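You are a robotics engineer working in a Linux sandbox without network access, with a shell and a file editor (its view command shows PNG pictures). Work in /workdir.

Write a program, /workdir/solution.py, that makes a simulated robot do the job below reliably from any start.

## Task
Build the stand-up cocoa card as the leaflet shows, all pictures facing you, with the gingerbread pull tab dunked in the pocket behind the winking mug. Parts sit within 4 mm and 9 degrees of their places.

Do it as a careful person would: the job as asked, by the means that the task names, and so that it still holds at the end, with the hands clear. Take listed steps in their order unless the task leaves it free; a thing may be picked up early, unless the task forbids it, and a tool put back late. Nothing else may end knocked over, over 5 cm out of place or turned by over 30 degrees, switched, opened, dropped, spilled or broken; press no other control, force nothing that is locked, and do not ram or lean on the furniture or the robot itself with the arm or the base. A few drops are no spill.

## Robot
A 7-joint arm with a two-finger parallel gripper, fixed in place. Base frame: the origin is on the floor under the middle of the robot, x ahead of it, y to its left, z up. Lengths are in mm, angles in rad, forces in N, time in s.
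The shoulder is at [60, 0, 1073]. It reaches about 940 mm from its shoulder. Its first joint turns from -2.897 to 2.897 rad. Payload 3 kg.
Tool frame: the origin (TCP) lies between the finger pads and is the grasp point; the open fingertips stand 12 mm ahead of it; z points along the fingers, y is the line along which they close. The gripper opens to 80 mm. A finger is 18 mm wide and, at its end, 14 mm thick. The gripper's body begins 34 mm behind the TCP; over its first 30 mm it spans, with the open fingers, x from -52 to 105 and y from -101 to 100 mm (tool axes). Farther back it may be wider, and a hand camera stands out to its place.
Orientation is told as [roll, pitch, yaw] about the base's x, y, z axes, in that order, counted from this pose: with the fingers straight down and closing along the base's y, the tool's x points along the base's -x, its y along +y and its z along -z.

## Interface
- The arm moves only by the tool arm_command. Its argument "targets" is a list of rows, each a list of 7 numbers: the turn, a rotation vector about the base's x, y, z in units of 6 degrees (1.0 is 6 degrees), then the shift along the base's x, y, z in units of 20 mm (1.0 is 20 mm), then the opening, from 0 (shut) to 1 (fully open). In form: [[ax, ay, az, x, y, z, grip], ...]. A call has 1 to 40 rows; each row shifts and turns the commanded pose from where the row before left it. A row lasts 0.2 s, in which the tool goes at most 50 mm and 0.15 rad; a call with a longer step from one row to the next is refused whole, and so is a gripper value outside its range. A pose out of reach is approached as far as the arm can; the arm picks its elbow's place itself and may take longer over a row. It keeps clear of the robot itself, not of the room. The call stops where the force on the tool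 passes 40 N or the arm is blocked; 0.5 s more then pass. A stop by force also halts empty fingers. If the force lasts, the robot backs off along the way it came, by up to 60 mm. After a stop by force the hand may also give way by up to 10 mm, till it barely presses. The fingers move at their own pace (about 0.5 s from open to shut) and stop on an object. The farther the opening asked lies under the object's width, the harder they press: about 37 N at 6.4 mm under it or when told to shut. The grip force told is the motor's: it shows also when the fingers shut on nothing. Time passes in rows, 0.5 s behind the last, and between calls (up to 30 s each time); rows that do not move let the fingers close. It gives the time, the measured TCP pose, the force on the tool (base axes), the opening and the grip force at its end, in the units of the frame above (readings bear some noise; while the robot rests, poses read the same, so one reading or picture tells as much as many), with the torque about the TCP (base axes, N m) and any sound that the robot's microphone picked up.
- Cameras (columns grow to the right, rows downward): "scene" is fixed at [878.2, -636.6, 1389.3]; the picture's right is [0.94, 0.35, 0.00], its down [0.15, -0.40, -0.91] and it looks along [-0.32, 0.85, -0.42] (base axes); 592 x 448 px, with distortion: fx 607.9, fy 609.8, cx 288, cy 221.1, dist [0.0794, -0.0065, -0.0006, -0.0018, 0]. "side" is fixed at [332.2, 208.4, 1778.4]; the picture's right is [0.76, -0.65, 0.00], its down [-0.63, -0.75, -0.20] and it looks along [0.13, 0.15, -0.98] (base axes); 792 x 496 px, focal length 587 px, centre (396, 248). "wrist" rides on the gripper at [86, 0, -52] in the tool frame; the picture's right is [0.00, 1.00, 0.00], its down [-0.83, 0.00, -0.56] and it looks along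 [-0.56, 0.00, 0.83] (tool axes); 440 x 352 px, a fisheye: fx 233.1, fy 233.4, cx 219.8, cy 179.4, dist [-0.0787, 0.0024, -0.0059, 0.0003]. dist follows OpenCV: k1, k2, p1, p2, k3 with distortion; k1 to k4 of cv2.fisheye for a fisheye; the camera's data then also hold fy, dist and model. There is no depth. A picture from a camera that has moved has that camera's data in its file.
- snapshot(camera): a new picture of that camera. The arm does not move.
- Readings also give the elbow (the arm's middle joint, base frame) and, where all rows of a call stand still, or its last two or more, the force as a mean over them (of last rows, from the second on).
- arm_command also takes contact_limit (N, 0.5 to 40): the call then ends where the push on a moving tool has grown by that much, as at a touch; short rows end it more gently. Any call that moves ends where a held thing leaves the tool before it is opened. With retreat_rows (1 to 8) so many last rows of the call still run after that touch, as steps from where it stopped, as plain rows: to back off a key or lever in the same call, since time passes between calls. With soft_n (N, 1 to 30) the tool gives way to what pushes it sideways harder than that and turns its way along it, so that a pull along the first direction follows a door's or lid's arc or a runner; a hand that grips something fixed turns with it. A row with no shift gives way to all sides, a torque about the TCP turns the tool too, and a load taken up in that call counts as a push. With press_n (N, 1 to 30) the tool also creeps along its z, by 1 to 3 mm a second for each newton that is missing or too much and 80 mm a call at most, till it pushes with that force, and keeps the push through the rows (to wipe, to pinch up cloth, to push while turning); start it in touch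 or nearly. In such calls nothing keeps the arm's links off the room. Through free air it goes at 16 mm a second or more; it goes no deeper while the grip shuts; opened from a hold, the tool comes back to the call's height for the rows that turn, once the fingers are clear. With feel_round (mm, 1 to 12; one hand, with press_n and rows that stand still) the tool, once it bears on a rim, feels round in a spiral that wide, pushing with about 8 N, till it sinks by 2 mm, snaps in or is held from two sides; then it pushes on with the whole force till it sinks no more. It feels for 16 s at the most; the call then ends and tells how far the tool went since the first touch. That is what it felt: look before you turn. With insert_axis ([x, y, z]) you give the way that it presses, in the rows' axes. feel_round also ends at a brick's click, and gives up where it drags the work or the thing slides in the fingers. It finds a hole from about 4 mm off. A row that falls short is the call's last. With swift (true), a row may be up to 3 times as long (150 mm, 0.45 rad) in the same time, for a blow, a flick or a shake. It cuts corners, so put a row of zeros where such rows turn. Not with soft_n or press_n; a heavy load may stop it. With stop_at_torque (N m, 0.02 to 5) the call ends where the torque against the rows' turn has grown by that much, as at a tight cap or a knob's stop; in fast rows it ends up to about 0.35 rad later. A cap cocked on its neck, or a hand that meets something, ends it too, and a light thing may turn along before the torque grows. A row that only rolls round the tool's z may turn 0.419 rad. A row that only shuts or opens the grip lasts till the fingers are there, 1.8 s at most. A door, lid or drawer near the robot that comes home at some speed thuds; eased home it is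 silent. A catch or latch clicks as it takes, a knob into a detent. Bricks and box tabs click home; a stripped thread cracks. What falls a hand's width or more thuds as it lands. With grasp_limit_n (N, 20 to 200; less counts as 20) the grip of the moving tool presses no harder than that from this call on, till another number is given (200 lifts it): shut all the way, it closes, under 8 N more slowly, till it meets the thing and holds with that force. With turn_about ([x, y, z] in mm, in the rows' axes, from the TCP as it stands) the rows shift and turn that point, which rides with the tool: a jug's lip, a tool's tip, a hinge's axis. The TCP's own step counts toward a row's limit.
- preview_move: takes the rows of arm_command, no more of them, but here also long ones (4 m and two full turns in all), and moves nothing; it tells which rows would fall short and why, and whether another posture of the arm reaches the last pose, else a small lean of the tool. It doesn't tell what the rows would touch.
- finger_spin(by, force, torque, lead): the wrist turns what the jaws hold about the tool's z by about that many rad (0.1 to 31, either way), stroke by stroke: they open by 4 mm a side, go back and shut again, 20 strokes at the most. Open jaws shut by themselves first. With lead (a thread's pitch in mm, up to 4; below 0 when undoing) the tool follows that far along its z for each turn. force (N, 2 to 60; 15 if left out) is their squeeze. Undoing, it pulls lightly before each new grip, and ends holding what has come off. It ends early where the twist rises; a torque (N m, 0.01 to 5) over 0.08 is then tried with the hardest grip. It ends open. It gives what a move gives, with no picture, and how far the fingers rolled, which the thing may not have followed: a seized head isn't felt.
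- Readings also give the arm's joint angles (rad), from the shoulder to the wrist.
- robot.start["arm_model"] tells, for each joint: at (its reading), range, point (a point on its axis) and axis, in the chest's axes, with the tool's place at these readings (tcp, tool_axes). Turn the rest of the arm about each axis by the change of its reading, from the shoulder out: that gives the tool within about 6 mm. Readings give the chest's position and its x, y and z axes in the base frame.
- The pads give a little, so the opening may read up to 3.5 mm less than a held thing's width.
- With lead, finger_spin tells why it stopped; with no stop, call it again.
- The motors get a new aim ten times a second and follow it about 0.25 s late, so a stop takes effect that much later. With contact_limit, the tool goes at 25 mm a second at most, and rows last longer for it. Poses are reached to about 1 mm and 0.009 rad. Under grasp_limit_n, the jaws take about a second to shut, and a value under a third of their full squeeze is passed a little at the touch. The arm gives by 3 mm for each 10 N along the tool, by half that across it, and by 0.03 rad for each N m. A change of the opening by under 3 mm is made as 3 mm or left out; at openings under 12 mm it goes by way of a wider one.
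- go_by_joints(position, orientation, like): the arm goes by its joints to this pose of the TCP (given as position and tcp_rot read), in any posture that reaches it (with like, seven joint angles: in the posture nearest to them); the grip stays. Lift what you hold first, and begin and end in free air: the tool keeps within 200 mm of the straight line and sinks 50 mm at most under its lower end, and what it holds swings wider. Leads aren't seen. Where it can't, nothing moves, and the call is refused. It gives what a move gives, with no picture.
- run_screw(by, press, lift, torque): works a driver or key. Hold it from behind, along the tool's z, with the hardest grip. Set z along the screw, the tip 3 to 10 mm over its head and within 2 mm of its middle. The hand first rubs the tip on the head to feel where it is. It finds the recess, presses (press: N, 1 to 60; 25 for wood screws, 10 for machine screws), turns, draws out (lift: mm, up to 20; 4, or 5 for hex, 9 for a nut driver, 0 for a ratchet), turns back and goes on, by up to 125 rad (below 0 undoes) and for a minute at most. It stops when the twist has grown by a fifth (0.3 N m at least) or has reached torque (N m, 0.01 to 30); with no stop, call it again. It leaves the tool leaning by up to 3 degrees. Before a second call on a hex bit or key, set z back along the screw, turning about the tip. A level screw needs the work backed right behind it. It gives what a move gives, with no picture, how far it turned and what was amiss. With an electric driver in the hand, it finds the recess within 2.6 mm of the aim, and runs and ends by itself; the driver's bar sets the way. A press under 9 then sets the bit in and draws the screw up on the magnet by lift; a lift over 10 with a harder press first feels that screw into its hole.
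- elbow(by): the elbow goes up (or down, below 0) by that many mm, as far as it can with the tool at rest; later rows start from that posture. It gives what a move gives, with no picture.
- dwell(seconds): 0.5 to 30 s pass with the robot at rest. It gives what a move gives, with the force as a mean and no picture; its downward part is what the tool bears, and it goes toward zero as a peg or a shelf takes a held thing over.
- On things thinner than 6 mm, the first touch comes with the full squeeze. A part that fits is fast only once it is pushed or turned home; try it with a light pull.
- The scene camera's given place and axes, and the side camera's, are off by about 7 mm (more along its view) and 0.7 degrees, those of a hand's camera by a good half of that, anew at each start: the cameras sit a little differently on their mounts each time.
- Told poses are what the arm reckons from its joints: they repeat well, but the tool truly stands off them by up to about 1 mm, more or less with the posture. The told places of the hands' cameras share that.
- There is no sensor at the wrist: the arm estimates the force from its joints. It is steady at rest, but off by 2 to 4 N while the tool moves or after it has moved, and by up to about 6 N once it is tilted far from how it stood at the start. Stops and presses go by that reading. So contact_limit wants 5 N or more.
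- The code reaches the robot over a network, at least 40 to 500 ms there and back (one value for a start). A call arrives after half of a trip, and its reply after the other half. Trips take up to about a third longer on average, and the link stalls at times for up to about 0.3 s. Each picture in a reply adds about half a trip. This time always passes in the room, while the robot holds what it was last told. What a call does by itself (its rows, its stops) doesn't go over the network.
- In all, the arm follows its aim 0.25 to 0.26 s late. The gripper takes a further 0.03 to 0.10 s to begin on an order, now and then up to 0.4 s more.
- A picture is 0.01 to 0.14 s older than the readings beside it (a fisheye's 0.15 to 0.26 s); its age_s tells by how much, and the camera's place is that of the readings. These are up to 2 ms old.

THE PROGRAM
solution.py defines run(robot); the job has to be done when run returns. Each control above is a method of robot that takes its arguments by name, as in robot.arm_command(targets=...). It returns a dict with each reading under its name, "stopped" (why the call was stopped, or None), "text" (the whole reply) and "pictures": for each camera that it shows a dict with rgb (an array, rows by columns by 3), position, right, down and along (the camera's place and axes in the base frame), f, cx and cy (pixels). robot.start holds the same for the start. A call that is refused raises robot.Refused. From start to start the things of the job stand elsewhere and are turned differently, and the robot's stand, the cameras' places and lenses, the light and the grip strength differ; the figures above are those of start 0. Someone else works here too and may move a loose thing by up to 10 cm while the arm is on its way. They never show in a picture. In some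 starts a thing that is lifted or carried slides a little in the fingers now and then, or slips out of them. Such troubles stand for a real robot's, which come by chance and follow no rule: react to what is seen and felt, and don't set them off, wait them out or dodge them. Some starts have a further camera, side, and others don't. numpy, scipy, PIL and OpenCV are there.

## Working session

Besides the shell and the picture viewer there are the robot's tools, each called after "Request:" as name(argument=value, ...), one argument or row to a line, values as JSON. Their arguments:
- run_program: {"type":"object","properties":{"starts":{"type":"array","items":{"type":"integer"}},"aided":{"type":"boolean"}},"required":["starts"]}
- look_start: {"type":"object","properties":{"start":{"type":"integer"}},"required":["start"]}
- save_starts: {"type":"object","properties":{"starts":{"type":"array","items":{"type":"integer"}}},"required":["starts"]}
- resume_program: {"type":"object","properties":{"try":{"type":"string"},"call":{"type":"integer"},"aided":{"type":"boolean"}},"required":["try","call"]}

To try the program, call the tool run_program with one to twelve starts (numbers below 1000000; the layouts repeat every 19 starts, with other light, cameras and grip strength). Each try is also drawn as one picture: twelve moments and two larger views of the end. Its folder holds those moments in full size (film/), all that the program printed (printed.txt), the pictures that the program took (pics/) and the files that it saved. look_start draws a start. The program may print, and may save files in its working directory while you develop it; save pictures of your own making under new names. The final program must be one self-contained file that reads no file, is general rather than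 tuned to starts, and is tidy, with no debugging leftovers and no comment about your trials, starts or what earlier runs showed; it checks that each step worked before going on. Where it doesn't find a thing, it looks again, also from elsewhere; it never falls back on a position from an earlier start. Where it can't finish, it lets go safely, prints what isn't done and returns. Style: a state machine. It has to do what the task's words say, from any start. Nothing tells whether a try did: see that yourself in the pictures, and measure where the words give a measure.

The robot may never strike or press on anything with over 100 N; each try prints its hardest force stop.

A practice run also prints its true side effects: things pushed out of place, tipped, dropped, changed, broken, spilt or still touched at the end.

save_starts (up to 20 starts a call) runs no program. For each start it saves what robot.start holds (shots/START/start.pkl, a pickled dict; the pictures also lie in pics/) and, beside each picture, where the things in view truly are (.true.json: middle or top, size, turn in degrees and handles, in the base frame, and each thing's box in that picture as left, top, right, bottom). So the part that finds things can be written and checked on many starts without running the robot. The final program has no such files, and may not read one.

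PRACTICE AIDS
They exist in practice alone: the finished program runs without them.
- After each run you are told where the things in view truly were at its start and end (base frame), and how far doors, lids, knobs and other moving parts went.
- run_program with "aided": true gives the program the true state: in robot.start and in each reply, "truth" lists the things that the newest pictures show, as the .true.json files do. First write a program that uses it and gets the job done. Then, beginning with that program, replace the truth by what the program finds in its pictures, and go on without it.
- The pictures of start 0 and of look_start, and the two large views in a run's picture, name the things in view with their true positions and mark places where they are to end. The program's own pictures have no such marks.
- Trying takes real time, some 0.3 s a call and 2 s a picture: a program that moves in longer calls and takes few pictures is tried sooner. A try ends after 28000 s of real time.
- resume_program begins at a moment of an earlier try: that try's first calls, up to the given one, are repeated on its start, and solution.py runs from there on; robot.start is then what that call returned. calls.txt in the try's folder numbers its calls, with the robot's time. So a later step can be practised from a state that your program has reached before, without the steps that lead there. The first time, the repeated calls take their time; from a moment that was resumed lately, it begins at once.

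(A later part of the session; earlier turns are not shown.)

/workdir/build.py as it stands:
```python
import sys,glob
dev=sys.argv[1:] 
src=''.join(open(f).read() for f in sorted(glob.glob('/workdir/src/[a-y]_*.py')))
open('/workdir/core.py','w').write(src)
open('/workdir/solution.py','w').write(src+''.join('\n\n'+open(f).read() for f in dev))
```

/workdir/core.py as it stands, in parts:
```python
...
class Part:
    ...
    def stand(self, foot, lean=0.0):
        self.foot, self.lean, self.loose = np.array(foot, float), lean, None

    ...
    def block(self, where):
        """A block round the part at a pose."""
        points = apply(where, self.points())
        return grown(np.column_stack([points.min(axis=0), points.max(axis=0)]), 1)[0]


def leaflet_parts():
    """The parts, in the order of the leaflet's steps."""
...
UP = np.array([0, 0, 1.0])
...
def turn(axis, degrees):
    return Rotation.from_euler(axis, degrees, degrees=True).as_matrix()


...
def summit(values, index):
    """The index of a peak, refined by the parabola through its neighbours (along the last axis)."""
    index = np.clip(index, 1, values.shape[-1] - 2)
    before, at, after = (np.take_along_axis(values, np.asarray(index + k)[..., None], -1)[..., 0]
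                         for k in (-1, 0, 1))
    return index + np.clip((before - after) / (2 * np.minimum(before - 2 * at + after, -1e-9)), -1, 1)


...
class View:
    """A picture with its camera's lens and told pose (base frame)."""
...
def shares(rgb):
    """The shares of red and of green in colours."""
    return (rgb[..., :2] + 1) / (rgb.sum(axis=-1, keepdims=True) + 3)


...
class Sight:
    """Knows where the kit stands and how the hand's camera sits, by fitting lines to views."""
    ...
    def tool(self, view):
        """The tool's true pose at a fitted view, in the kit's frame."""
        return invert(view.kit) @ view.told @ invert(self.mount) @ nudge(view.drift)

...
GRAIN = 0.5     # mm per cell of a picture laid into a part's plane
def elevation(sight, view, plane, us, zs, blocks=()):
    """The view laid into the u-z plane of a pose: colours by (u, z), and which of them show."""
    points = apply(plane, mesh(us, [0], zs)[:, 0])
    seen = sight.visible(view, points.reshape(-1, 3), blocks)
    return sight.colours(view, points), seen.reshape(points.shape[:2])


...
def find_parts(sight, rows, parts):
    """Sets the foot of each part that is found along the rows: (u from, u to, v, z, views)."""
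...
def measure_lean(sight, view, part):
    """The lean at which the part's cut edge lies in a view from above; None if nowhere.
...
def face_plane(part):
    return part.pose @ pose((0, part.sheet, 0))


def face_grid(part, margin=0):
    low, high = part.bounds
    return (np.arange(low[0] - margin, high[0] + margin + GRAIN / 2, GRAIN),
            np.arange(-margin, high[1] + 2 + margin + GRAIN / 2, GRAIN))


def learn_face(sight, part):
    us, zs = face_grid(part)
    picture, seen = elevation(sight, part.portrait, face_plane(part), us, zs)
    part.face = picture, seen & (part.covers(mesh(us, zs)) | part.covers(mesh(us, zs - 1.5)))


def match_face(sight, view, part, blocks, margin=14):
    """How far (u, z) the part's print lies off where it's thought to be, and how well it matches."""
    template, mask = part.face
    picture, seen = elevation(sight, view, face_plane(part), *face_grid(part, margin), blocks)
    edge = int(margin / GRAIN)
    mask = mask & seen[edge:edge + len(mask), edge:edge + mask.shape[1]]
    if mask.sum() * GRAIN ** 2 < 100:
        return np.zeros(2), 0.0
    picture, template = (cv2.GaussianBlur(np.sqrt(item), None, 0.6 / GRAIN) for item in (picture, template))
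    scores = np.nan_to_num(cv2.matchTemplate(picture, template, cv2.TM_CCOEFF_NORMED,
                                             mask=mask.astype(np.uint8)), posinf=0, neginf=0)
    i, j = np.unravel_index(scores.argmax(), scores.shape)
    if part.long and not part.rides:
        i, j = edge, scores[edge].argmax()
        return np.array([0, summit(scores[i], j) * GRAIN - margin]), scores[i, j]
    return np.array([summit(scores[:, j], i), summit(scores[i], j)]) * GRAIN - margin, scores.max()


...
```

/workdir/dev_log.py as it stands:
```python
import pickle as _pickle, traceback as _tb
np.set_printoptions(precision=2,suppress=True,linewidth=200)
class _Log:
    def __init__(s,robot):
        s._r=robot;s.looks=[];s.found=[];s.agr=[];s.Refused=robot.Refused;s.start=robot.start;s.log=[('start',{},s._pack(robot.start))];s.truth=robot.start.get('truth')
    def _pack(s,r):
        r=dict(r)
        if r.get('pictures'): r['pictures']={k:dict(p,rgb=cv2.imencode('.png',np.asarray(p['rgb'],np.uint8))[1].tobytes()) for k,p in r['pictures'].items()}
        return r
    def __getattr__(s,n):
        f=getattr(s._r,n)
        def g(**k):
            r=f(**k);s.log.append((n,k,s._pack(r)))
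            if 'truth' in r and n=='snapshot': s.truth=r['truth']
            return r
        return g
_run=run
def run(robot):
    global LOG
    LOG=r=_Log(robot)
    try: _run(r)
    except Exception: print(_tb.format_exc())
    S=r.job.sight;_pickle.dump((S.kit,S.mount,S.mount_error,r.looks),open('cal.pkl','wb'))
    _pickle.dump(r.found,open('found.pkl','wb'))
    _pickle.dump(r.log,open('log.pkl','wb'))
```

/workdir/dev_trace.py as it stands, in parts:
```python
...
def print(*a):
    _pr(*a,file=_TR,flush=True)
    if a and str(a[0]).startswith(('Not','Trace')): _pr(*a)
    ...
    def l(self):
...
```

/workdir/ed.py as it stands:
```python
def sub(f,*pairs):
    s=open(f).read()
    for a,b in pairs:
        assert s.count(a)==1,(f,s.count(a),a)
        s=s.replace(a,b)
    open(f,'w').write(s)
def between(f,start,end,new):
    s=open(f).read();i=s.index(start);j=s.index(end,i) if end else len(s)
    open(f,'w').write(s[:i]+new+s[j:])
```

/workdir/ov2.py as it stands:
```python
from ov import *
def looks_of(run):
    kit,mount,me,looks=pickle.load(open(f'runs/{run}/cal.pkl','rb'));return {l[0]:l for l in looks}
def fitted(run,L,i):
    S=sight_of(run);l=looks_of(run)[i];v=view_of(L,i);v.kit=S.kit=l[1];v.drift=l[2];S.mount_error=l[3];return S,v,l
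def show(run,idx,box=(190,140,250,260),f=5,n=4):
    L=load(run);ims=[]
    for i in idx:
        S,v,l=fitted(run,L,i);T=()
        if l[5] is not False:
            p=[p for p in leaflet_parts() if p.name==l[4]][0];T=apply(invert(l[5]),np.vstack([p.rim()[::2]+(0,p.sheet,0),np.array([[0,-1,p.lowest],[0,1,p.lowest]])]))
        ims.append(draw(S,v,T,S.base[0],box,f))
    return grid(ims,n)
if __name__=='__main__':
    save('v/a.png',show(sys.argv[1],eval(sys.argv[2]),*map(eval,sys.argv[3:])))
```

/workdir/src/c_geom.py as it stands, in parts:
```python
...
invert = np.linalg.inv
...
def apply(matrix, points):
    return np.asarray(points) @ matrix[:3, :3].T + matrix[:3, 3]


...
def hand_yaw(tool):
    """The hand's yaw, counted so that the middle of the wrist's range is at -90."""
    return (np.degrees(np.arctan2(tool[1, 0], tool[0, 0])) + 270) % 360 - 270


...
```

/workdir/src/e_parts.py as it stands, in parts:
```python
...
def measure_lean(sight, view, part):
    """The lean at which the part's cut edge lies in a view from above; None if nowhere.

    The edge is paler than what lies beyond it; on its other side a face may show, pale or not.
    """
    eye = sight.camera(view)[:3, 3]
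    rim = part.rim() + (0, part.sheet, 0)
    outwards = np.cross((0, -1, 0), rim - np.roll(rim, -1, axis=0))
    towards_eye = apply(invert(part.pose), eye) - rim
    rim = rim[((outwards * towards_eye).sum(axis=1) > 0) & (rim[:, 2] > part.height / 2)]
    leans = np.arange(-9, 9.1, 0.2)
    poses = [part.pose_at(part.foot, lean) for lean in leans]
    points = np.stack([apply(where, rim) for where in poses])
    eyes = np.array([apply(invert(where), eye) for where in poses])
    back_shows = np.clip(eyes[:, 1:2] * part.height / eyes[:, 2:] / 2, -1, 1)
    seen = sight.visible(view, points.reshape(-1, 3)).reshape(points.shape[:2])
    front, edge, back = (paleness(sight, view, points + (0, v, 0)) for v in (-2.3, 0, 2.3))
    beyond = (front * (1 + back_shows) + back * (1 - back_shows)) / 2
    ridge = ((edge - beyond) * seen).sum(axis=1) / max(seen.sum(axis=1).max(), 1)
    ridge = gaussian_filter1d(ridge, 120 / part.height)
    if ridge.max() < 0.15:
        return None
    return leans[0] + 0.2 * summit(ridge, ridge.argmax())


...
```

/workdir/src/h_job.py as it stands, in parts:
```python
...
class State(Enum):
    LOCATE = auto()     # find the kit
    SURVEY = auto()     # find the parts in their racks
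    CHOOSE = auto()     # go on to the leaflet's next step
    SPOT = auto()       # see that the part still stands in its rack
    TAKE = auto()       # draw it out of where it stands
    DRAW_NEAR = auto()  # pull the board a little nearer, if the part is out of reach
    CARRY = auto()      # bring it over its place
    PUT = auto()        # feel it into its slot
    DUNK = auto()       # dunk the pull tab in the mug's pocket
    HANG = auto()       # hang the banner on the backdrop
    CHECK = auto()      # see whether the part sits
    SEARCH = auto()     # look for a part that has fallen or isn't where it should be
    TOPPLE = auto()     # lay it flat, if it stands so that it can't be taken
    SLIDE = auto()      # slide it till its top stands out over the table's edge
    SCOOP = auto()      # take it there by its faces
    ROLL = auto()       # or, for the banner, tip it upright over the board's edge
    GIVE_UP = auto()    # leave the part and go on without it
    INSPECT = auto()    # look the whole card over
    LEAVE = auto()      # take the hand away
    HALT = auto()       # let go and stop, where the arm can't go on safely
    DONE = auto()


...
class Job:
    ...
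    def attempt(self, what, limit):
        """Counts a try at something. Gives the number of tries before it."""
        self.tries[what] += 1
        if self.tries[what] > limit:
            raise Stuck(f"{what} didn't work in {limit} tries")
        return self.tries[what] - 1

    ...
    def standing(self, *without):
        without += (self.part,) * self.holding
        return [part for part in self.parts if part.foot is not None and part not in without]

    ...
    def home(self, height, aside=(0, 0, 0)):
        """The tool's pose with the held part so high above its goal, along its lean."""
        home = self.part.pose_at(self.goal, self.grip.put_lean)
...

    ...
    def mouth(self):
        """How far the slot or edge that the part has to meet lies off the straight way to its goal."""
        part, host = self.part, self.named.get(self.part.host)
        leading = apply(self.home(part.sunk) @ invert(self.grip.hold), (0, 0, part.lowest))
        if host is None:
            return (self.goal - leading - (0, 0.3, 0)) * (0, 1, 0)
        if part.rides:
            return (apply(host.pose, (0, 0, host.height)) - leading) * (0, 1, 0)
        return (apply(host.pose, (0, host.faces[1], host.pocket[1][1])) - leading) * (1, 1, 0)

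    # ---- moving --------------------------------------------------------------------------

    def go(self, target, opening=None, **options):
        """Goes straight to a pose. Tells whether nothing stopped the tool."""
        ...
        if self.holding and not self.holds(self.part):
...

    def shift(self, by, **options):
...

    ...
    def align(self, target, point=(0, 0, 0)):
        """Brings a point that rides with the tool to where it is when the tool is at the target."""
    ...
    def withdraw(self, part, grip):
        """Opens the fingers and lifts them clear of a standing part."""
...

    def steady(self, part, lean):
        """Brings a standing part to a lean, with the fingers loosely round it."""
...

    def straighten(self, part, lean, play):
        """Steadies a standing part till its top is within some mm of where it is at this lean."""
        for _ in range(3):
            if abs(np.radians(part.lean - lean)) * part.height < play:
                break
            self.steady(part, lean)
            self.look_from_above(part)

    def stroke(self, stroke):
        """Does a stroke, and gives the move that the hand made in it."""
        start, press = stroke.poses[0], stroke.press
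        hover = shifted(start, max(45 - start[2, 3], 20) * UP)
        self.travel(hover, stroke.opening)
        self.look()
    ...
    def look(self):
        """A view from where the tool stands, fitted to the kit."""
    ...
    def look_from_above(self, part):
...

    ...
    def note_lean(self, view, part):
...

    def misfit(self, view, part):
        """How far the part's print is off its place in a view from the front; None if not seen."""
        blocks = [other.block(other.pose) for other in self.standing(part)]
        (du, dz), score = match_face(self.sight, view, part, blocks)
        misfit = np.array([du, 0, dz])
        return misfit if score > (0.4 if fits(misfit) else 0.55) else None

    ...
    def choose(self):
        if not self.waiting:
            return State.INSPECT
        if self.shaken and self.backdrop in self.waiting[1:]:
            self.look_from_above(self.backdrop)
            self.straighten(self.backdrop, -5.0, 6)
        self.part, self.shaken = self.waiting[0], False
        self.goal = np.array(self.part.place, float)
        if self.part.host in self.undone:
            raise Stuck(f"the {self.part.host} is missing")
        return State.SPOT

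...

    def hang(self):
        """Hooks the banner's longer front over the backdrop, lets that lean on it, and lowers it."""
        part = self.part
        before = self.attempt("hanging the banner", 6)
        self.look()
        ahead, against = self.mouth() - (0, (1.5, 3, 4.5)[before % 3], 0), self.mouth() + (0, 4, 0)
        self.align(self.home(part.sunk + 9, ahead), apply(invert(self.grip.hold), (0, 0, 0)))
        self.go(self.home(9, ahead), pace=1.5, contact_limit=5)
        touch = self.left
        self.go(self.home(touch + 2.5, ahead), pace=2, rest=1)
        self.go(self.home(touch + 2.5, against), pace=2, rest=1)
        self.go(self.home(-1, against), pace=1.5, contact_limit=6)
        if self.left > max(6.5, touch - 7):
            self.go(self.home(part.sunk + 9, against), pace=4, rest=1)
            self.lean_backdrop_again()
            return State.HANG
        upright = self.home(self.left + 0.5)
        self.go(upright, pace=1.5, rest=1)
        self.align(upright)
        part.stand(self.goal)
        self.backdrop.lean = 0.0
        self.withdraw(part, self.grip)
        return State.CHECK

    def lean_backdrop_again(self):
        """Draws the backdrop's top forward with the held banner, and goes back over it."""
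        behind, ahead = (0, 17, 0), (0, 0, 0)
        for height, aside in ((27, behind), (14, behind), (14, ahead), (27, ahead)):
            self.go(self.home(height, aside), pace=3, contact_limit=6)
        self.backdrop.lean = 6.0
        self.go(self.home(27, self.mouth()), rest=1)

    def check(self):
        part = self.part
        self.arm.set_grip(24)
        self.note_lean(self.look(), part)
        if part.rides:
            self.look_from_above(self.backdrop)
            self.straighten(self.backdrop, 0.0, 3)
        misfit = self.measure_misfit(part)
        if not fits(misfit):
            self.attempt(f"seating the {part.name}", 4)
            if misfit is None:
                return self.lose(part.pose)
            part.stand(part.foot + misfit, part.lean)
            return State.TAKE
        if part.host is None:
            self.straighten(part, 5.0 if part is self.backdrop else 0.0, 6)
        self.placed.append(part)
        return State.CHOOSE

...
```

```bash
cd /workdir && cat lg.py fc.py | head -60; sed -n 113,195p runs/046_start104/trace.txt | grep -v '^  #' | cut -c1-150
```

```text
import sys
from rp import *
L=load(sys.argv[1]);a=int(sys.argv[2]);b=int(sys.argv[3]) if len(sys.argv)>3 else len(L)
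kit,mount,me,looks=pickle.load(open(f'runs/{sys.argv[1]}/cal.pkl','rb'))
for i in range(a,min(b,len(L))):
    n,k,r=L[i]
    _,kit,drift,me,name,hold=[l for l in looks if l[0]<=i][-1]
    if n=='snapshot': print(i,'snap',name);continue
    T=np.array(k.get('targets',[[0]*7]))
    tool=invert(kit)@pose(r['position'],Rotation.from_euler('xyz',r['tcp_rot']).as_matrix()@np.diag([-1,1,-1.]))@nudge(drift)
    s=''
    if hold is not False:
        p=[p for p in leaflet_parts() if p.name==name][0];P=tool@invert(hold)
        s='tab %s rot %s'%(np.round(apply(P,(0,0,p.lowest))-p.place,1),np.round(Rotation.from_matrix(P[:3,:3]).as_rotvec(degrees=True),1))
    print(i,'r%d'%len(T),'g%.0f'%(T[-1,6]*80),'d',np.round(T[:,3:6].sum(0)*20@kit[:3,:3],1),s or np.round(tool[:3,3],1),'F',np.round(np.array(r['contact_force'])@kit[:3,:3],1),'w',r['width'],(r['stopped'] or '')[8:17])
"""Collects finder cases from runs: fc.py RUN... -> fcases/RUN.pkl"""
from ov2 import *
import os
def cases(run):
    L=pickle.load(open(f'runs/{run}/log.pkl','rb'));F=pickle.load(open(f'runs/{run}/found.pkl','rb'));LK=looks_of(run);out=[]
    L=[(n,k,r) for n,k,r in L]
    class Lazy(list):
        def __getitem__(s,i):
            if isinstance(i,slice): return list.__getitem__(s,i)
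            n,k,r=list.__getitem__(s,i);return n,k,unpack(r)
    Z=Lazy(L);Z0=sight_of(run)
    prev={}
    for i,name,P,e,near,st in F:
        idx=[j for j in sorted(LK) if j<=i][-4:];views=[]
        for j in idx:
            l=LK[j];v=View(Z[j][2]['pictures']['wrist'],80);v.kit=l[1];v.drift=l[2];views.append(v)
        import copy
        S=copy.copy(Z0);S.kit=l[1];S.mount_error=l[3]
        parts=leaflet_parts()
        for p,(n,foot,lean,loose,face) in zip(parts,st): p.foot,p.lean,p.loose,p.face=foot,lean,loose,face
        p=[p for p in parts if p.name==name][0];key=name.replace('left ','').replace('right ','')
        T=[t for j in range(i,0,-1) if L[j][0]=='snapshot' and j>i-60 for t in L[j][2].get('truth',[]) if key in t['name']]
        std=[q.foot for q in parts if q.foot is not None and key in q.name]
        T=[(apply(invert(S.kit),t['centre']),(t['yaw']+225)%360-180,t['tilt']) for t in T]
        T=[t for t in T if all(np.linalg.norm((t[0]-f)[:2])>9 for f in std)]
        for v in views: v.screens=grown([q.block(q.pose) for q in parts if q.foot is not None],2)
        out.append(dict(run=run,i=i,S=S,views=views,parts=parts,part=p,near=near,P=P,e=e,true=T[0] if T else None))
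    return out
def picture(c,P=None,sc=None,r=60,f=2,ks=range(4)):
    S=c['S'];p=c['part'];P=c['P'] if P is None else P
    sc=sc or Scene(S,c['views'],[q for q in c['parts'] if q.foot is not None]);ims=[]
    for j in ks:
        v=c['views'][j];C=invert(S.camera(v))
        px=v.pixels(apply(C@P,np.vstack([p.rim(),[(-p.tab,0,p.lowest),(p.tab,0,p.lowest)]])+(0,p.sheet,0)));ctr=np.round(v.pixels(apply(C,c['true'][0]))).astype(int)
        cut=lambda im:cv2.resize(cv2.getRectSubPix(np.clip(im,0,255).astype(np.uint8),(2*r,2*r),tuple(map(float,ctr))),None,fx=f,fy=f)
        a=cut(v.rgb);b=cut(np.dstack([sc.maps[j][...,3]*40+80]*2+[sc.maps[j][...,4]*80]))
        for q in (px-ctr+r)*f: cv2.circle(b,tuple(np.round(q).astype(int)),1,(255,0,0),-1)
        ims+=[a,b]
    return np.hstack(ims)
if __name__=='__main__':
    os.makedirs('fcases',exist_ok=True)
    for run in sys.argv[1:]: pickle.dump(cases(run),open(f'fcases/{run}.pkl','wb'))
TOOK dotted mug [ 0.7  0.  44.3] tilt 0 0.0 0.0 w 1.7 34.9
! #313 dotted mug CARRY -> SEARCH [-11. -22. 145.]
FOUND #322 2.79 [-16. -66.  11.] up [0.   0.95 0.3 ] face [ 0.   -0.3   0.95] [-1.3 -0.2 -0.9] yaw 0 tilt 71
STROKE press at [ -6. -86.  21.] by [  3. -19.  -1.] twist 0 yaw -90 lean 0 edge None
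FOUND #340 2.54 [-16. -69.  11.] up [0.01 0.95 0.32] face [ 0.   -0.32  0.95] [ 1.9 -1.8 -1.7] yaw 0 tilt 72
STROKE press at [-30. -44.  34.] by [  3. -19.  -4.] twist 0 yaw -174 lean 23 edge None
FOUND #360 2.52 [-16. -81.   2.] up [0.34 0.94 0.04] face [-0.   -0.04  1.  ] [ 0.6 -2.2 -1.1] yaw -19 tilt 90
STROKE press at [ -6. -68.  16.] by [ 16. -77.   0.] twist 0 yaw -90 lean 24 edge None
FOUND #377 2.97 [  -1. -153.    2.] up [0.33 0.94 0.01] face [ 0.   -0.02  1.  ] [ 1.4 -1.8 -0.8] yaw -19 tilt 90
STROKE press at [  -1. -153.   14.] by [ 1. -5.  0.] twist -193 yaw -20 lean 0 edge -239.1
FOUND #396 3.02 [  -4. -155.    2.] up [-0.07 -1.   -0.01] face [-0.   -0.01  1.  ] [ 2.4  0.3 -0.9] yaw 176 tilt 90
STROKE press at [ -19. -137.   15.] by [108. -70.  -4.] twist 0 yaw -90 lean 15 edge -238.9
FOUND #421 2.82 [  -5. -155.    2.] up [-0.07 -1.   -0.01] face [ 0.01 -0.02  1.  ] [-0.7  2.4 -0.8] yaw 176 tilt 90
! #421 dotted mug SEARCH -> SEARCH [  83. -214.  118.]
FOUND #429 3.02 [  -4. -155.    2.] up [-0.07 -1.   -0.01] face [-0.   -0.01  1.  ] [ 2.3  0.6 -0.9] yaw 176 tilt 90
STROKE press at [ -19. -137.   15.] by [108. -70.  -4.] twist 0 yaw -90 lean 15 edge -239.1
FOUND #453 2.29 [  98. -220.   -4.] up [ 0.   -0.97 -0.23] face [-0.   -0.23  0.97] [-1.1  2.5 -0.6] yaw -180 tilt 104
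STROKE press at [  89. -194.   13.] by [ 0. -9.  0.] twist 0 yaw -90 lean 0 edge -238.9
FOUND #470 1.80 [  99. -227.   -9.] up [ 0.03 -1.    0.02] face [-0.    0.02  1.  ] [ 1.8 -0.  -0.6] yaw -178 tilt 90
! #470 dotted mug SEARCH -> SCOOP [ 119. -215.  117.]
SCOOPED [-0.4  0.  43.6] [-0.03 -0.   -1.  ] w 1.6
     push left 13.1 STOP at [0.5 0.1]
     feel left 3.5  it sank and bears again, or is held from two sides; 
     lean dotted mug 0.7
     face dotted mug [-0.84  0.68] 0.96
     lean backdrop 5.8
     lean backdrop 5.9
   steady backdrop -5.0
     lean backdrop -6.0
     spot winking mug 0.47
     lean winking mug -3.5
TOOK winking mug [-1.8  3.1 35.1] tilt 0 0.0 0.0 w 8.2 24.3
```

```bash
cd /workdir && cat > rp.py <<'E'
"""offline replay of logged looks"""
import pickle,numpy as np,cv2,importlib,sys
import core
from core import *
np.set_printoptions(precision=2,suppress=True,linewidth=200)
class Rep:
    def __init__(s,d):
        s.log=pickle.load(open(d+'/log.pkl','rb'));kit,mount,me,looks=pickle.load(open(d+'/cal.pkl','rb'))
        s.S=Sight(mount);s.S.kit=kit;s.S.mount_error=me;s.looks={l[0]:l for l in looks}
    def view(s,i):
        r=s.log[i][2];p=dict(r['pictures']['wrist']);p['rgb']=cv2.imdecode(np.frombuffer(p['rgb'],np.uint8),1)
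        w=[x[2]['width'] for x in s.log[:i+1] if 'width' in x[2]][-1]
        v=View(p,w);l=s.looks[i];v.kit,v.drift=l[1],l[2];s.S.mount_error=l[3];return v
    def truth(s,i,key):
        return [t for t in s.log[i][2].get('truth') or [] if key in t['name']]
E
python3 - <<'E'
from rp import *
R=Rep('runs/046_start104')
ims=[]
for i in (676,688,691,703,706,721,724,733,736,764,777,791):
    v=R.view(i);ims.append(cv2.putText(np.ascontiguousarray(v.rgb[...,::-1].astype(np.uint8)),str(i),(10,20),0,.6,(0,255,255),2))
cv2.imwrite('m.png',np.vstack([np.hstack(ims[i:i+4]) for i in range(0,12,4)]))
E
```

```text
(no output)
```

View /workdir/m.png

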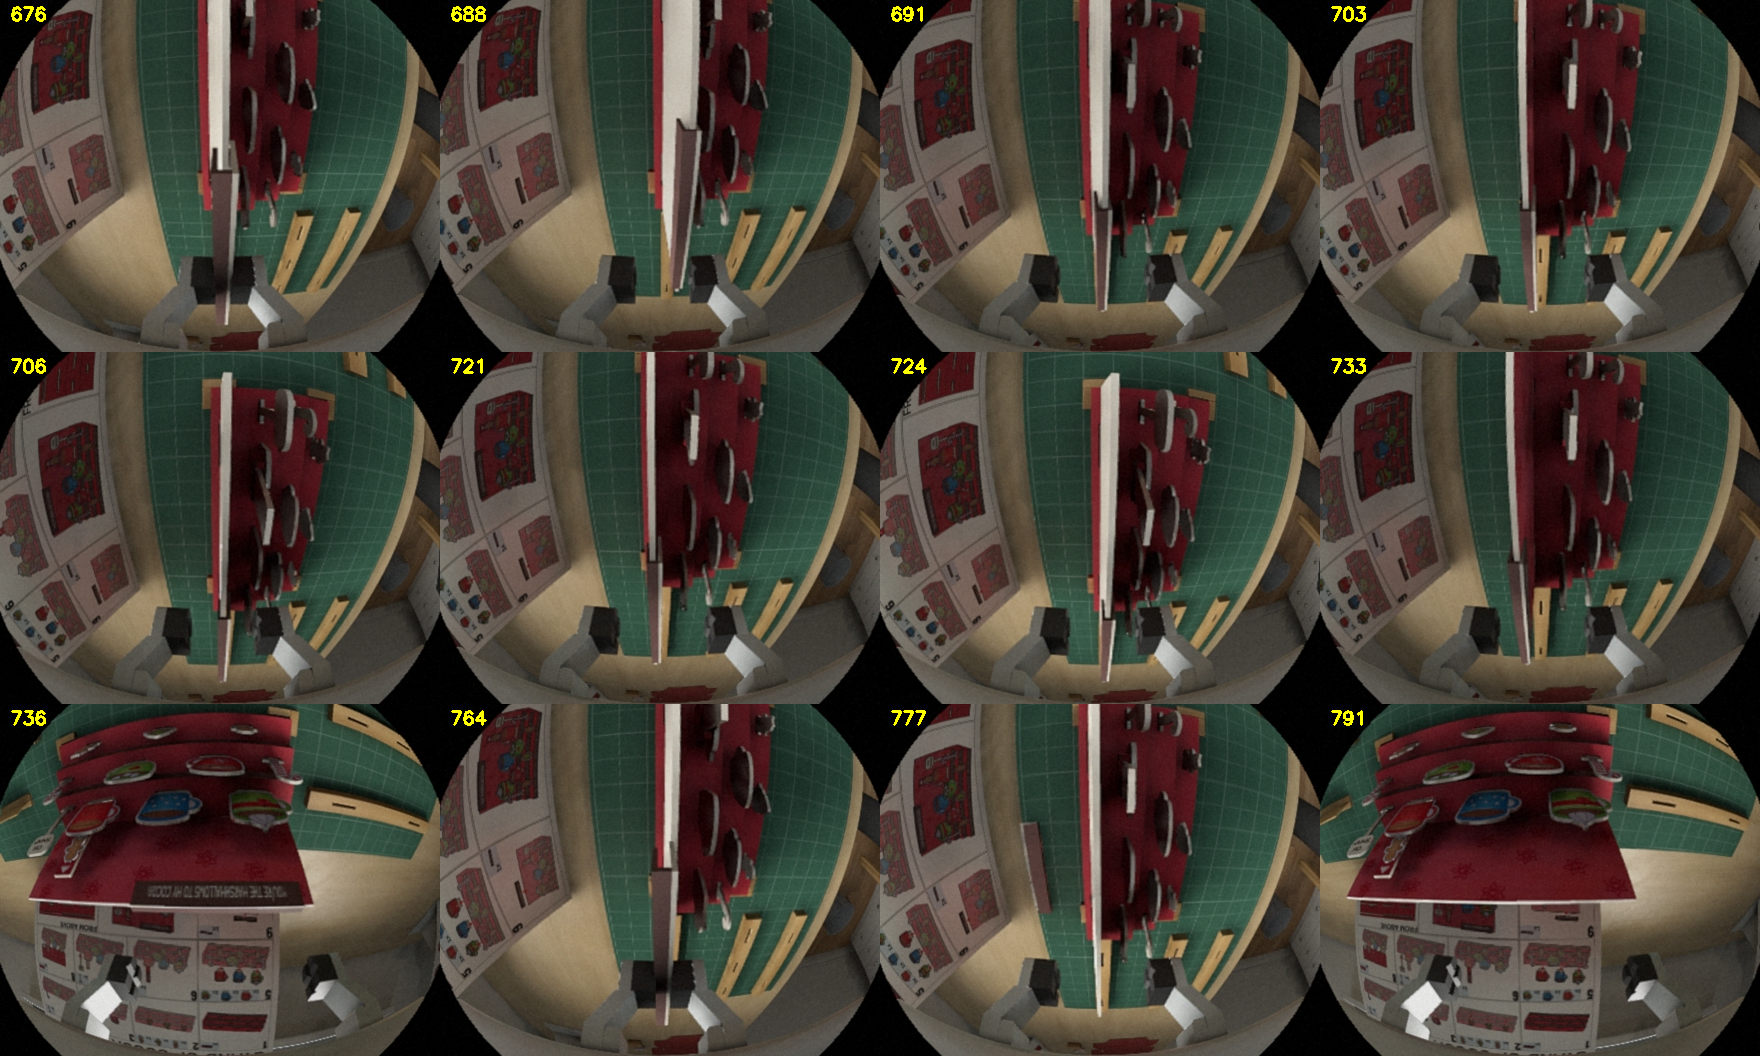

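```bash
cd /workdir && cp rp.py rep.py && head -12 ov2.py; cat >> rp.py <<'E'
def unpack(r):
    r=dict(r)
    if r.get('pictures'): r['pictures']={k:dict(p,rgb=cv2.imdecode(np.frombuffer(p['rgb'],np.uint8),1)) for k,p in r['pictures'].items()}
    return r
def load(run): return [(n,k,unpack(r)) for n,k,r in pickle.load(open(f'runs/{run}/log.pkl','rb'))]
E
cat src/c_geom.py | sed -n 60,128p
cat > fm.py <<'E'
from rep import *
import sys
rows=[]
for d in sys.argv[1:]:
    R=Rep(d);S=R.S;parts=leaflet_parts()
    idx=sorted(R.looks)
    info={}
    for i in idx:
        v=R.view(i);T=S.tool(v);info[i]=(T,v.opening,R.looks[i][4],R.looks[i][5] is not False)
    front=[i for i in idx if info[i][1]>75 and abs(hand_yaw(info[i][0])+90)<5 and info[i][0][1,2]>0.2]
    for p in parts:
        own=[i for i in front if info[i][2]==p.name and abs(info[i][0][0,3])>140]
        held=[i for i in idx if info[i][2]==p.name and info[i][3]]
        if not own or not held: continue
        i=own[0];v=R.view(i);u,vv,_=info[i][0][:3,3]
        if p.name=='banner': foot=(250,5,22)
        elif p.name=='backdrop': foot=(-260,35,13)
        else:
            vs=np.array([-150,-70] if u<0 else [-150,-85]);foot=(u,vs[np.abs(vs-15-p.shoulder/2-vv).argmin()],13)
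        find_parts(S,[(foot[0]-p.shoulder,foot[0]+p.shoulder,foot[1],foot[2],[v])],[p])
        if p.foot is None: print('nf',p.name);continue
        j=[k for k in idx if k>i][0]
        l=None if p.rides else measure_lean(S,R.view(j),p)
        if l is not None: p.lean=l
        R.view(i);learn_face(S,p);p.held=held
    for i in front:
        T=info[i][0]
        if abs(T[0,3])>135: continue
        v=R.view(i)
        there=[p for p in parts if hasattr(p,'held') and p.held[0]<i]
        for p in parts: p.stand(p.place)
        for p in parts:
            if not hasattr(p,'held') or abs(T[0,3]-p.place[0])>45 or T[2,3]<p.place[2]+30: continue
            tr=[t for t in R.truth(i,p.name.replace('left ','').replace('right ','')) if np.linalg.norm(apply(invert(v.kit),t['centre'])-apply(p.pose,p.middle))<9]
            p.lean=0
            r=match_face(S,v,p,[q.block(q.pose) for q in there if q is not p])
            rows.append((d[5:],i,p.name,bool(tr),*r))
pickle.dump(rows,open('fm.pkl','wb'))
for name in [p.name for p in leaflet_parts()]:
    pos=[r[5] for r in rows if r[2]==name and r[3] and r[5]>0];neg=[(r[5],np.linalg.norm(r[4])) for r in rows if r[2]==name and not r[3]]
    print('%-17s'%name,len(pos),np.percentile(pos,[0,10,50]) if pos else None,'| neg',len(neg),'max %.2f'%max([n[0] for n in neg]+[0]),'fit max %.2f'%max([n[0] for n in neg if n[1]<3]+[0]))
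E
python3 fm.py runs/046*
```

```text
from ov import *
def looks_of(run):
    kit,mount,me,looks=pickle.load(open(f'runs/{run}/cal.pkl','rb'));return {l[0]:l for l in looks}
def fitted(run,L,i):
    S=sight_of(run);l=looks_of(run)[i];v=view_of(L,i);v.kit=S.kit=l[1];v.drift=l[2];S.mount_error=l[3];return S,v,l
def show(run,idx,box=(190,140,250,260),f=5,n=4):
    L=load(run);ims=[]
    for i in idx:
        S,v,l=fitted(run,L,i);T=()
        if l[5] is not False:
            p=[p for p in leaflet_parts() if p.name==l[4]][0];T=apply(invert(l[5]),np.vstack([p.rim()[::2]+(0,p.sheet,0),np.array([[0,-1,p.lowest],[0,1,p.lowest]])]))
        ims.append(draw(S,v,T,S.base[0],box,f))

def touching(point, rotation):
    """The tool's pose that puts the lowest edge of the shut fingertips at a point."""
    corners = FINGERTIPS @ rotation.T
    return pose(point - corners[corners[:, 2] < corners[:, 2].min() + 1].mean(axis=0), rotation)


def hand_blocks(opening):
    """Blocks round the fingers, the body and the camera's housing, in the tool's frame."""
    half = opening / 2
    fingers = []
    for x, inner, outer, back, front in ((9, 0, 14, -7, 12), (10, 0, 20, -14, -7),
                                         (11, 8, 26, -34, -14)):
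        fingers += [(-x, x, half + inner, half + outer, back, front),
                    (-x, x, -half - outer, -half - inner, back, front)]
    body = [(-32, 32, -101, 101, -100, -34), (-52, 0, -40, 40, -130, -34)]
    return np.array(fingers + body + [(30, 108, -25, 25, -100, -34)], float)


def grown(blocks, by):
    return np.reshape(blocks, (-1, 6)) + np.tile([-by, by], 3)


def hidden(points, eye, blocks):
    """Which points have one of the blocks between them and the eye."""
    way = eye - points
    way[np.abs(way) < 1e-9] = 1e-9
    near = (blocks[None, :, 0::2] - points[:, None]) / way[:, None]
    far = (blocks[None, :, 1::2] - points[:, None]) / way[:, None]
    enters, leaves = np.minimum(near, far).max(axis=2), np.maximum(near, far).min(axis=2)
    return ((enters < leaves) & (leaves > 0.002) & (enters < 1)).any(axis=1)


def gap(points, blocks):
    """The least distance from the points to the blocks; below zero where one lies inside."""
    if not len(points):
        return np.inf
    beyond = np.maximum(blocks[None, :, 0::2] - points[:, None],
                        points[:, None] - blocks[None, :, 1::2])
    return (np.linalg.norm(np.maximum(beyond, 0), axis=2)
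            + np.minimum(beyond.max(axis=2), 0)).min()


def relief():
    """The height of the table, the board and its fixtures at each mm, from (-500, -500) on."""
    heights = np.full((1001, 1001), float(BOARD[4]))
    for left, right, front, back, _, top in np.vstack([BOARD, FIXTURES]) + (500, 500, 500, 500, 0, 0):
        cells = heights[round(left):round(right) + 1, round(front):round(back) + 1]
        np.maximum(cells, top, out=cells)
    return heights


RELIEF = relief()


def ground(points):
    """The height of what lies under the points."""
    cells = np.clip(np.round(np.asarray(points)[..., :2]).astype(int) + 500, 0, 1000)
    return RELIEF[cells[..., 0], cells[..., 1]]


def summit(values, index):
    """The index of a peak, refined by the parabola through its neighbours (along the last axis)."""
    index = np.clip(index, 1, values.shape[-1] - 2)
    before, at, after = (np.take_along_axis(values, np.asarray(index + k)[..., None], -1)[..., 0]
                         for k in (-1, 0, 1))
    return index + np.clip((before - after) / (2 * np.minimum(before - 2 * at + after, -1e-9)), -1, 1)


gingerbread man   21 [0.56 0.6  0.74] | neg 0 max 0.00 fit max 0.00
tree biscuit      17 [0.79 0.89 0.93] | neg 0 max 0.00 fit max 0.00
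gingerbread girl  23 [0.81 0.86 0.88] | neg 0 max 0.00 fit max 0.00
snowflake cup     19 [0.86 0.9  0.95] | neg 6 max 0.33 fit max 0.28
marshmallow cup   19 [0.92 0.92 0.95] | neg 3 max 0.31 fit max 0.00
left candy cane   14 [0.42 0.54 0.73] | neg 3 max 0.33 fit max 0.00
right candy cane  13 [0.7  0.72 0.85] | neg 3 max 0.30 fit max 0.00
cream topped mug  11 [0.83 0.85 0.91] | neg 9 max 0.36 fit max 0.00
dotted mug        15 [0.79 0.83 0.86] | neg 9 max 0.27 fit max 0.00
winking mug       17 [0.8  0.82 0.91] | neg 9 max 0.44 fit max 0.00
pull tab          14 [0.72 0.77 0.86] | neg 12 max 0.85 fit max 0.00
speech bubble     10 [0.42 0.51 0.64] | neg 12 max 0.47 fit max 0.31
backdrop          7 [0.32 0.38 0.54] | neg 10 max 0.24 fit max 0.00
banner            7 [0.95 0.95 0.96] | neg 2 max 0.85 fit max 0.85
```

```bash
cd /workdir && cat ed.py && python3 - <<'E'
s=open('fm.py').read()
s=s.replace("rows=[]\n",'''rows=[]
def match_face(sight, view, part, blocks, margin=14):
    template, mask = part.face
    picture, seen = elevation(sight, view, face_plane(part), *face_grid(part, margin), blocks)
    edge = int(margin / GRAIN)
    mask = mask & seen[edge:edge + len(mask), edge:edge + mask.shape[1]]
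    if mask.sum() * GRAIN ** 2 < 100:
        return np.zeros(2), 0.0,0
    P,T=picture,template
    picture, template = (cv2.GaussianBlur(np.sqrt(item), None, 0.6 / GRAIN) for item in (picture, template))
    scores = np.nan_to_num(cv2.matchTemplate(picture, template, cv2.TM_CCOEFF_NORMED,
                                             mask=mask.astype(np.uint8)), posinf=0, neginf=0)
    i, j = np.unravel_index(scores.argmax(), scores.shape)
    if part.long and not part.rides: i, j = edge, scores[edge].argmax()
    c=np.linalg.norm(np.median(shares(P[i:i+len(mask),j:j+mask.shape[1]][mask])-shares(T[mask]),axis=0))
    return np.array([summit(scores[:, j], i), summit(scores[i], j)]) * GRAIN - margin, scores[i,j],c
''')
s+='''
for name in [p.name for p in leaflet_parts()]:
    pos=[r[6] for r in rows if r[2]==name and r[3] and r[5]>0];neg=[(round(r[5],2),round(r[6],2)) for r in rows if r[2]==name and not r[3] and r[5]>.38]
    print('%-17s'%name,np.round(np.percentile(pos,[50,90,100])*100,1),np.array(neg).tolist())
'''
open('fm2.py','w').write(s)
E
ls runs/03[3-4]*/log.pkl runs/017*/log.pkl | wc -l; python3 fm2.py runs/046* 2>&1 | tail -14
```

```text
def sub(f,*pairs):
    s=open(f).read()
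    for a,b in pairs:
        assert s.count(a)==1,(f,s.count(a),a)
        s=s.replace(a,b)
    open(f,'w').write(s)
def between(f,start,end,new):
    s=open(f).read();i=s.index(start);j=s.index(end,i) if end else len(s)
    open(f,'w').write(s[:i]+new+s[j:])
13
gingerbread man   [0.7 2.5 3.4] []
tree biscuit      [0.9 1.8 3.1] []
gingerbread girl  [0.7 1.2 2. ] []
snowflake cup     [1.2 2.5 3.6] []
marshmallow cup   [1.  1.4 2. ] []
left candy cane   [1.2 1.6 1.8] []
right candy cane  [0.8 1.3 1.8] []
cream topped mug  [1.3 1.9 2.1] []
dotted mug        [2.  2.7 3. ] []
winking mug       [0.7 1.7 1.9] [[0.4399999976158142, 0.1899999976158142]]
pull tab          [0.6 1.2 2.2] [[0.8500000238418579, 0.12999999523162842], [0.5699999928474426, 0.1599999964237213], [0.38999998569488525, 0.009999999776482582], [0.7599999904632568, 0.18000000715255737], [0.49000000953674316, 0.18000000715255737], [0.550000011920929, 0.17000000178813934], [0.7599999904632568, 0.1599999964237213], [0.4699999988079071, 0.1599999964237213]]
speech bubble     [1.6 1.9 2.1] [[0.4699999988079071, 0.09000000357627869]]
backdrop          [1.7 2.9 3.5] []
banner            [1.  2.2 2.2] [[0.8500000238418579, 0.2199999988079071], [0.7900000214576721, 0.23999999463558197]]
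```

```bash
cd /workdir && python3 - <<'E'
from ed import *
sub('src/e_parts.py',
("""    rim = rim[((outwards * towards_eye).sum(axis=1) > 0) & (rim[:, 2] > part.height / 2)]
""","""    rim = rim[((outwards * towards_eye).sum(axis=1) > 0) & (rim[:, 2] > part.height / 2)]
    if part.long:
        rim = rim[rim[:, 0] > 12]   # the rest may be under the banner
"""),
("""    picture, template = (cv2.GaussianBlur(np.sqrt(item), None, 0.6 / GRAIN) for item in (picture, template))
    scores = np.nan_to_num(cv2.matchTemplate(picture, template, cv2.TM_CCOEFF_NORMED,
                                             mask=mask.astype(np.uint8)), posinf=0, neginf=0)
    i, j = np.unravel_index(scores.argmax(), scores.shape)
    if part.long and not part.rides:
        i, j = edge, scores[edge].argmax()
        return np.array([0, summit(scores[i], j) * GRAIN - margin]), scores[i, j]
    return np.array([summit(scores[:, j], i), summit(scores[i], j)]) * GRAIN - margin, scores.max()
""","""    softened = (cv2.GaussianBlur(np.sqrt(item), None, 0.6 / GRAIN) for item in (picture, template))
    scores = np.nan_to_num(cv2.matchTemplate(*softened, cv2.TM_CCOEFF_NORMED, mask=mask.astype(np.uint8)),
                           posinf=0, neginf=0)
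    if part.long and not part.rides:
        scores *= np.arange(len(scores))[:, None] == edge   # its two tabs leave it no play to the side
    i, j = np.unravel_index(scores.argmax(), scores.shape)
    tint = np.median(shares(picture[i:i + len(mask), j:j + mask.shape[1]][mask]) - shares(template[mask]), axis=0)
    offset = np.array([summit(scores[:, j], i), summit(scores[i], j)]) * GRAIN - margin
    return offset, scores[i, j] * (np.linalg.norm(tint) < 0.08)
"""))
sub('src/h_job.py',
('''        """Steadies a standing part till its top is within some mm of where it is at this lean."""
        for _ in range(3):
            if abs(np.radians(part.lean - lean)) * part.height < play:
                break
            self.steady(part, lean)
            self.look_from_above(part)
''','''        """Steadies a standing part till its top is within some mm of where it is at this lean.

        Tells whether it is.
        """
        while abs(np.radians(part.lean - lean)) * part.height > play:
            if not tries:
                return False
            self.steady(part, lean)
            self.look_from_above(part)
            tries -= 1
        return True
'''),
("def straighten(self, part, lean, play):","def straighten(self, part, lean, play, tries=3):"),
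('''        blocks = [other.block(other.pose) for other in self.standing(part)]
        (du, dz)''','''        if part.rides:
            host = self.named[part.host]
            part.foot[1], part.lean = apply(host.pose, (0, 0.4, host.height - 6))[1], host.lean
        blocks = [other.block(other.pose) for other in self.standing(part)]
        (du, dz)'''),
('''            self.look_from_above(self.backdrop)
            self.straighten(self.backdrop, 0.0, 3)
        misfit =''','''            self.look_from_above(self.backdrop)
        misfit ='''),
('''        if part.host is None:
            self.straighten(part, 5.0 if part is self.backdrop else 0.0, 6)
''','''        if part is self.backdrop:
            self.straighten(part, 5.0, 2.5)     # leaning forward, it is ready for the banner
        elif part.host is None:
            self.straighten(part, 0.0, 6)
'''),
('''            self.straighten(self.backdrop, 0.0, 3)
        views''','''            if not self.straighten(self.backdrop, 0.0, 3, tries=8):
                self.undone[self.backdrop.name] = "it doesn't stay upright"
        views'''),
)
between('src/h_job.py','    def hang(self):','    def check(self):','''    def hang(self):
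        """Hooks the banner's longer front over the backdrop, lets that lean on it, and lowers it."""
        part, backdrop = self.part, self.backdrop
        before = self.attempt("hanging the banner", 9)
        self.note_lean(self.look(), backdrop)
        if backdrop.lean < 3.3:
            return State.TILT
        ahead, against = self.mouth() - (0, (1.5, 3, 4.5)[before % 3], 0), self.mouth() + (0, 4, 0)
        self.align(self.home(part.sunk + 9, ahead), apply(invert(self.grip.hold), (0, 0, 0)))
        self.go(self.home(9, ahead), pace=1.5, contact_limit=5)
        touch = self.left
        self.go(self.home(touch + 2.5, ahead), pace=2, rest=1)
        self.go(self.home(touch + 2.5, against), pace=2, rest=1)
        self.go(self.home(-1, against), pace=1.5, contact_limit=6)
        if self.left < max(6.5, touch - 7):
            upright = self.home(self.left + 0.5)
            self.go(upright, pace=1.5, rest=1)
            self.align(upright)
            backdrop.lean = 0.0
            self.note_lean(self.look(), backdrop)
            if abs(backdrop.lean) < 2:  # it has come along, so the banner is on it
                part.stand(self.goal)
                self.withdraw(part, self.grip)
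                return State.CHECK
        self.shift((part.sunk + 9 - self.left) * UP, pace=4, rest=1)
        return State.HANG

    def tilt(self):
        """Draws the backdrop's top forward with the held banner, and goes back over it."""
        behind, ahead = (0, 17, 0), (0, -3, 0)
        for height, aside in ((27, behind), (14, behind), (14, ahead), (27, ahead)):
            self.go(self.home(height, aside), pace=3, contact_limit=6)
        self.backdrop.lean = 6.0
        self.go(self.home(27, self.mouth()), rest=1)
        return State.HANG

''')
sub('src/h_job.py',("""    CHECK = auto() ""","""    TILT = auto()       # lean the backdrop forward for that
    CHECK = auto() """))
E
python3 build.py dev_trace.py dev_log.py; cat > lm.py <<'E'
from rep import *
import sys
for d in sys.argv[1:]:
    try: R=Rep(d)
    except Exception as e: continue
    S=R.S;p=[p for p in leaflet_parts() if p.name=='backdrop'][0];out=[]
    for i in sorted(R.looks):
        v=R.view(i);T=S.tool(v)
        if abs(hand_yaw(T))>10 or abs(T[1,3]-40)>15 or abs(T[0,3])>70 or (R.looks[i][4]=='backdrop' and R.looks[i][5] is not False): continue
        tr=R.truth(i,'backdrop');b=R.truth(i,'base')
        if not tr or not b: continue
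        rel=(np.array(tr[0]['centre'])-b[0]['centre'])@turn('z',-45)
        if abs(rel[0])>5 or abs(rel[1]-43)>7: continue
        p.stand(p.place);l=measure_lean(S,v,p)
        out.append('%s%d:%s/%d'%('H' if R.looks[i][5] is not False else '',i,None if l is None else round(l,1),tr[0]['tilt']*np.sign(43-rel[1])))
    if out: print(d[5:],*out)
E
python3 lm.py runs/046* runs/034* runs/033* runs/017* runs/04[0-4]*; python3 fm.py runs/046* | tail -4
```

```text
046_start101 430:6.0/6 H451:6.0/6 463:0.6/0 466:0.5/0 469:0.7/0 478:0.2/0 481:0.7/0 492:0.5/0 495:0.7/0 504:0.6/0 510:0.5/0 513:0.7/0 524:0.6/0 527:0.7/0 536:0.6/0 539:0.7/0 551:0.6/0
046_start102 417:5.9/6 H438:5.8/6 453:0.3/0 456:0.2/0 462:0.1/0
046_start104 651:5.9/6 H676:5.8/6 688:5.5/5 691:5.5/5 694:5.6/5 703:-0.3/0 706:0.5/0 721:1.6/1 724:1.9/1 733:-2.5/-2 739:-2.5/-2 745:-2.5/-2 751:-2.5/-2 755:-2.4/-2 H764:0.4/0 774:3.6/3 777:3.6/3 780:3.5/3 788:-0.5/0 794:-0.5/0
034_start11 575:6.0/6 H595:5.9/6 605:0.3/0 608:-0.1/0 614:-0.1/0
034_start20 411:6.0/6 451:0.0/0 457:0.1/0
034_start21 424:6.0/6 H444:6.0/6 455:0.4/0 458:0.1/0 464:0.4/0
034_start25 404:5.6/5 H425:5.6/5 439:0.5/0 442:0.1/0 445:0.6/0 454:0.0/0 460:0.3/0
034_start4 398:6.0/6 H419:6.0/6 429:0.5/0 432:0.1/0 438:0.1/0
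034_start5 509:4.8/4 H527:4.8/4 538:0.4/0 541:-0.0/0 547:0.3/0
033_start11 435:4.7/4 H456:4.6/4 468:2.0/1 471:1.7/1 477:1.8/1 483:1.7/1
033_start3 509:6.1/6 560:0.2/0 566:0.6/0
017_start0 319:5.3/5 H335:5.4/5 346:0.5/0 352:-0.2/0
017_start11 322:4.4/4 H336:4.5/4 H347:5.8/5 358:5.0/4 364:5.0/4 370:5.0/4 376:5.0/4 378:5.0/4 381:5.1/4 391:-0.0/0
017_start15 345:5.9/6 351:5.9/6 357:5.9/6 390:-0.3/0
017_start4 355:3.4/3 H370:3.5/3 380:0.4/0 386:-0.0/0
043_start13 300:4.6/4 487:5.9/6 490:5.8/6 503:-2.1/-2 506:-2.1/-2 515:-0.0/0
043_start16 324:6.1/6 498:6.0/6 501:6.1/6 510:-0.1/0
043_start8 325:6.0/6 512:6.0/6 515:6.1/6 524:-0.1/0
044_start13 227:6.0/6 682:6.0/6 685:6.0/6 694:0.1/0
044_start16 211:6.0/6 H419:6.0/6 432:0.6/0 435:0.1/0 441:0.1/0 444:0.6/0 453:0.2/0
044_start8 231:6.0/6 555:6.1/6 558:6.1/6 569:6.0/6 572:6.1/6 581:-0.1/0
pull tab          14 [0.72 0.77 0.86] | neg 12 max 0.39 fit max 0.00
speech bubble     10 [0.42 0.51 0.64] | neg 12 max 0.31 fit max 0.31
backdrop          7 [0.32 0.38 0.54] | neg 10 max 0.00 fit max 0.00
banner            7 [0.95 0.95 0.96] | neg 2 max 0.00 fit max 0.00
```

```bash
cd /workdir && for n in backdrop 'speech bubble' 'left candy' 'right candy' 'gingerbread man'; do echo -n "$n: "; cat runs/03[3-9]*/trace.txt runs/04*/trace.txt runs/017*/trace.txt 2>/dev/null | grep "     face $n" | awk '{print $NF}' | sort -n | head -24 | tr '\n' ' '; echo; done; grep -B1 -A1 "face backdrop.* 0\.[0-4]" runs/03[3-9]*/trace.txt runs/04*/trace.txt | cut -c1-150 | head -30
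```

```text
backdrop: 0.41 0.46 0.49 0.51 0.52 0.52 0.54 0.54 0.55 0.56 0.57 0.58 0.58 0.58 0.58 0.59 0.60 0.62 0.63 0.63 0.64 0.64 0.65 0.65 
speech bubble: 0.30 0.37 0.37 0.39 0.43 0.50 0.51 0.51 0.52 0.52 0.53 0.53 0.55 0.56 0.60 0.61 0.61 0.62 0.65 0.65 0.67 0.70 0.70 0.71 
left candy: 0.20 0.23 0.28 0.30 0.50 0.55 0.56 0.61 0.63 0.67 0.68 0.69 0.74 0.74 0.76 0.76 0.76 0.79 0.80 0.80 0.80 0.81 0.82 0.82 
right candy: 0.18 0.18 0.19 0.19 0.23 0.27 0.35 0.46 0.52 0.52 0.57 0.60 0.67 0.71 0.71 0.71 0.73 0.73 0.75 0.78 0.79 0.80 0.80 0.83 
gingerbread man: 0.50 0.51 0.58 0.58 0.60 0.66 0.66 0.67 0.68 0.69 0.69 0.74 0.76 0.78 0.78 0.79 0.79 0.79 0.80 0.80 0.81 0.81 0.81 0.82 
runs/034_start11/trace.txt-  #578 t991 [0.84 0.86] [ -1.5  24.3 159.1] stand true-est [-0.5  0.1 -0.3] yaw 0 tilt 6
runs/034_start11/trace.txt:     face backdrop [0.   0.25] 0.79
runs/034_start11/trace.txt-  #581 t997 [0.79] [287.5   5.2  66.5] stand true-est [ 0.1 -0.1 -0.5] yaw 0 tilt 0
--
runs/034_start21/trace.txt-     face speech bubble [ 1.17 -0.65] 0.80
runs/034_start21/trace.txt:     face backdrop [0.   0.39] 0.66
runs/034_start21/trace.txt-     face banner [0.   1.19] 0.97
--
runs/034_start25/trace.txt-  #407 t675 [0.82 0.94] [ -1.4  23.9 158.1] stand true-est [ 0.3 -0.8  0.2] yaw 0 tilt 5
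runs/034_start25/trace.txt:     face backdrop [0.   0.88] 0.46
runs/034_start25/trace.txt-  #410 t681 [0.8] [249.4   8.8  64.3] stand true-est [ 2.5 -0.4 -0. ] yaw 0 tilt 0
--
runs/034_start5/trace.txt-  #512 t1035 [0.78 0.93] [ -2.1  23.6 156.3] stand true-est [ 0.9 -1.7  0.4] yaw 0 tilt 4
runs/034_start5/trace.txt:     face backdrop [0.   0.39] 0.66
runs/034_start5/trace.txt-  #515 t1042 [0.8] [249.9   4.5  63. ] stand true-est [1.8 0.2 0.3] yaw 0 tilt 0
--
runs/034_start5/trace.txt-     face speech bubble [ 0.13 -0.26] 0.52
runs/034_start5/trace.txt:     face backdrop [0.   0.46] 0.69
runs/034_start5/trace.txt-     face banner [0.   1.32] 0.96
--
runs/035_start14/trace.txt-     face speech bubble [ 1.56 -1.15] 0.71
runs/035_start14/trace.txt:     face backdrop [0.   0.23] 0.71
runs/035_start14/trace.txt-END gingerbread man  [-72.1 -36.8  24. ] -1.0 0 [ 5. 44.]
--
runs/035_start16/trace.txt-  #631 t1189 [0.82 0.86] [ -1.   23.1 157. ] stand true-est [ 1.6 -0.1 -0.1] yaw 0 tilt 6
runs/035_start16/trace.txt:     face backdrop [0.   0.43] 0.80
runs/035_start16/trace.txt-  #634 t1196 [0.79] [250.6   8.3  64.3] stand true-est [ 2.1  0.8 -0.3] yaw 0 tilt 0
--
runs/035_start7/trace.txt-  #853 t1679 [0.83 0.89] [ -2.3  25.2 157.5] stand true-est [-0.1 -1.2  0.1] yaw 0 tilt 4
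runs/035_start7/trace.txt:     face backdrop [0.   0.34] 0.60
```

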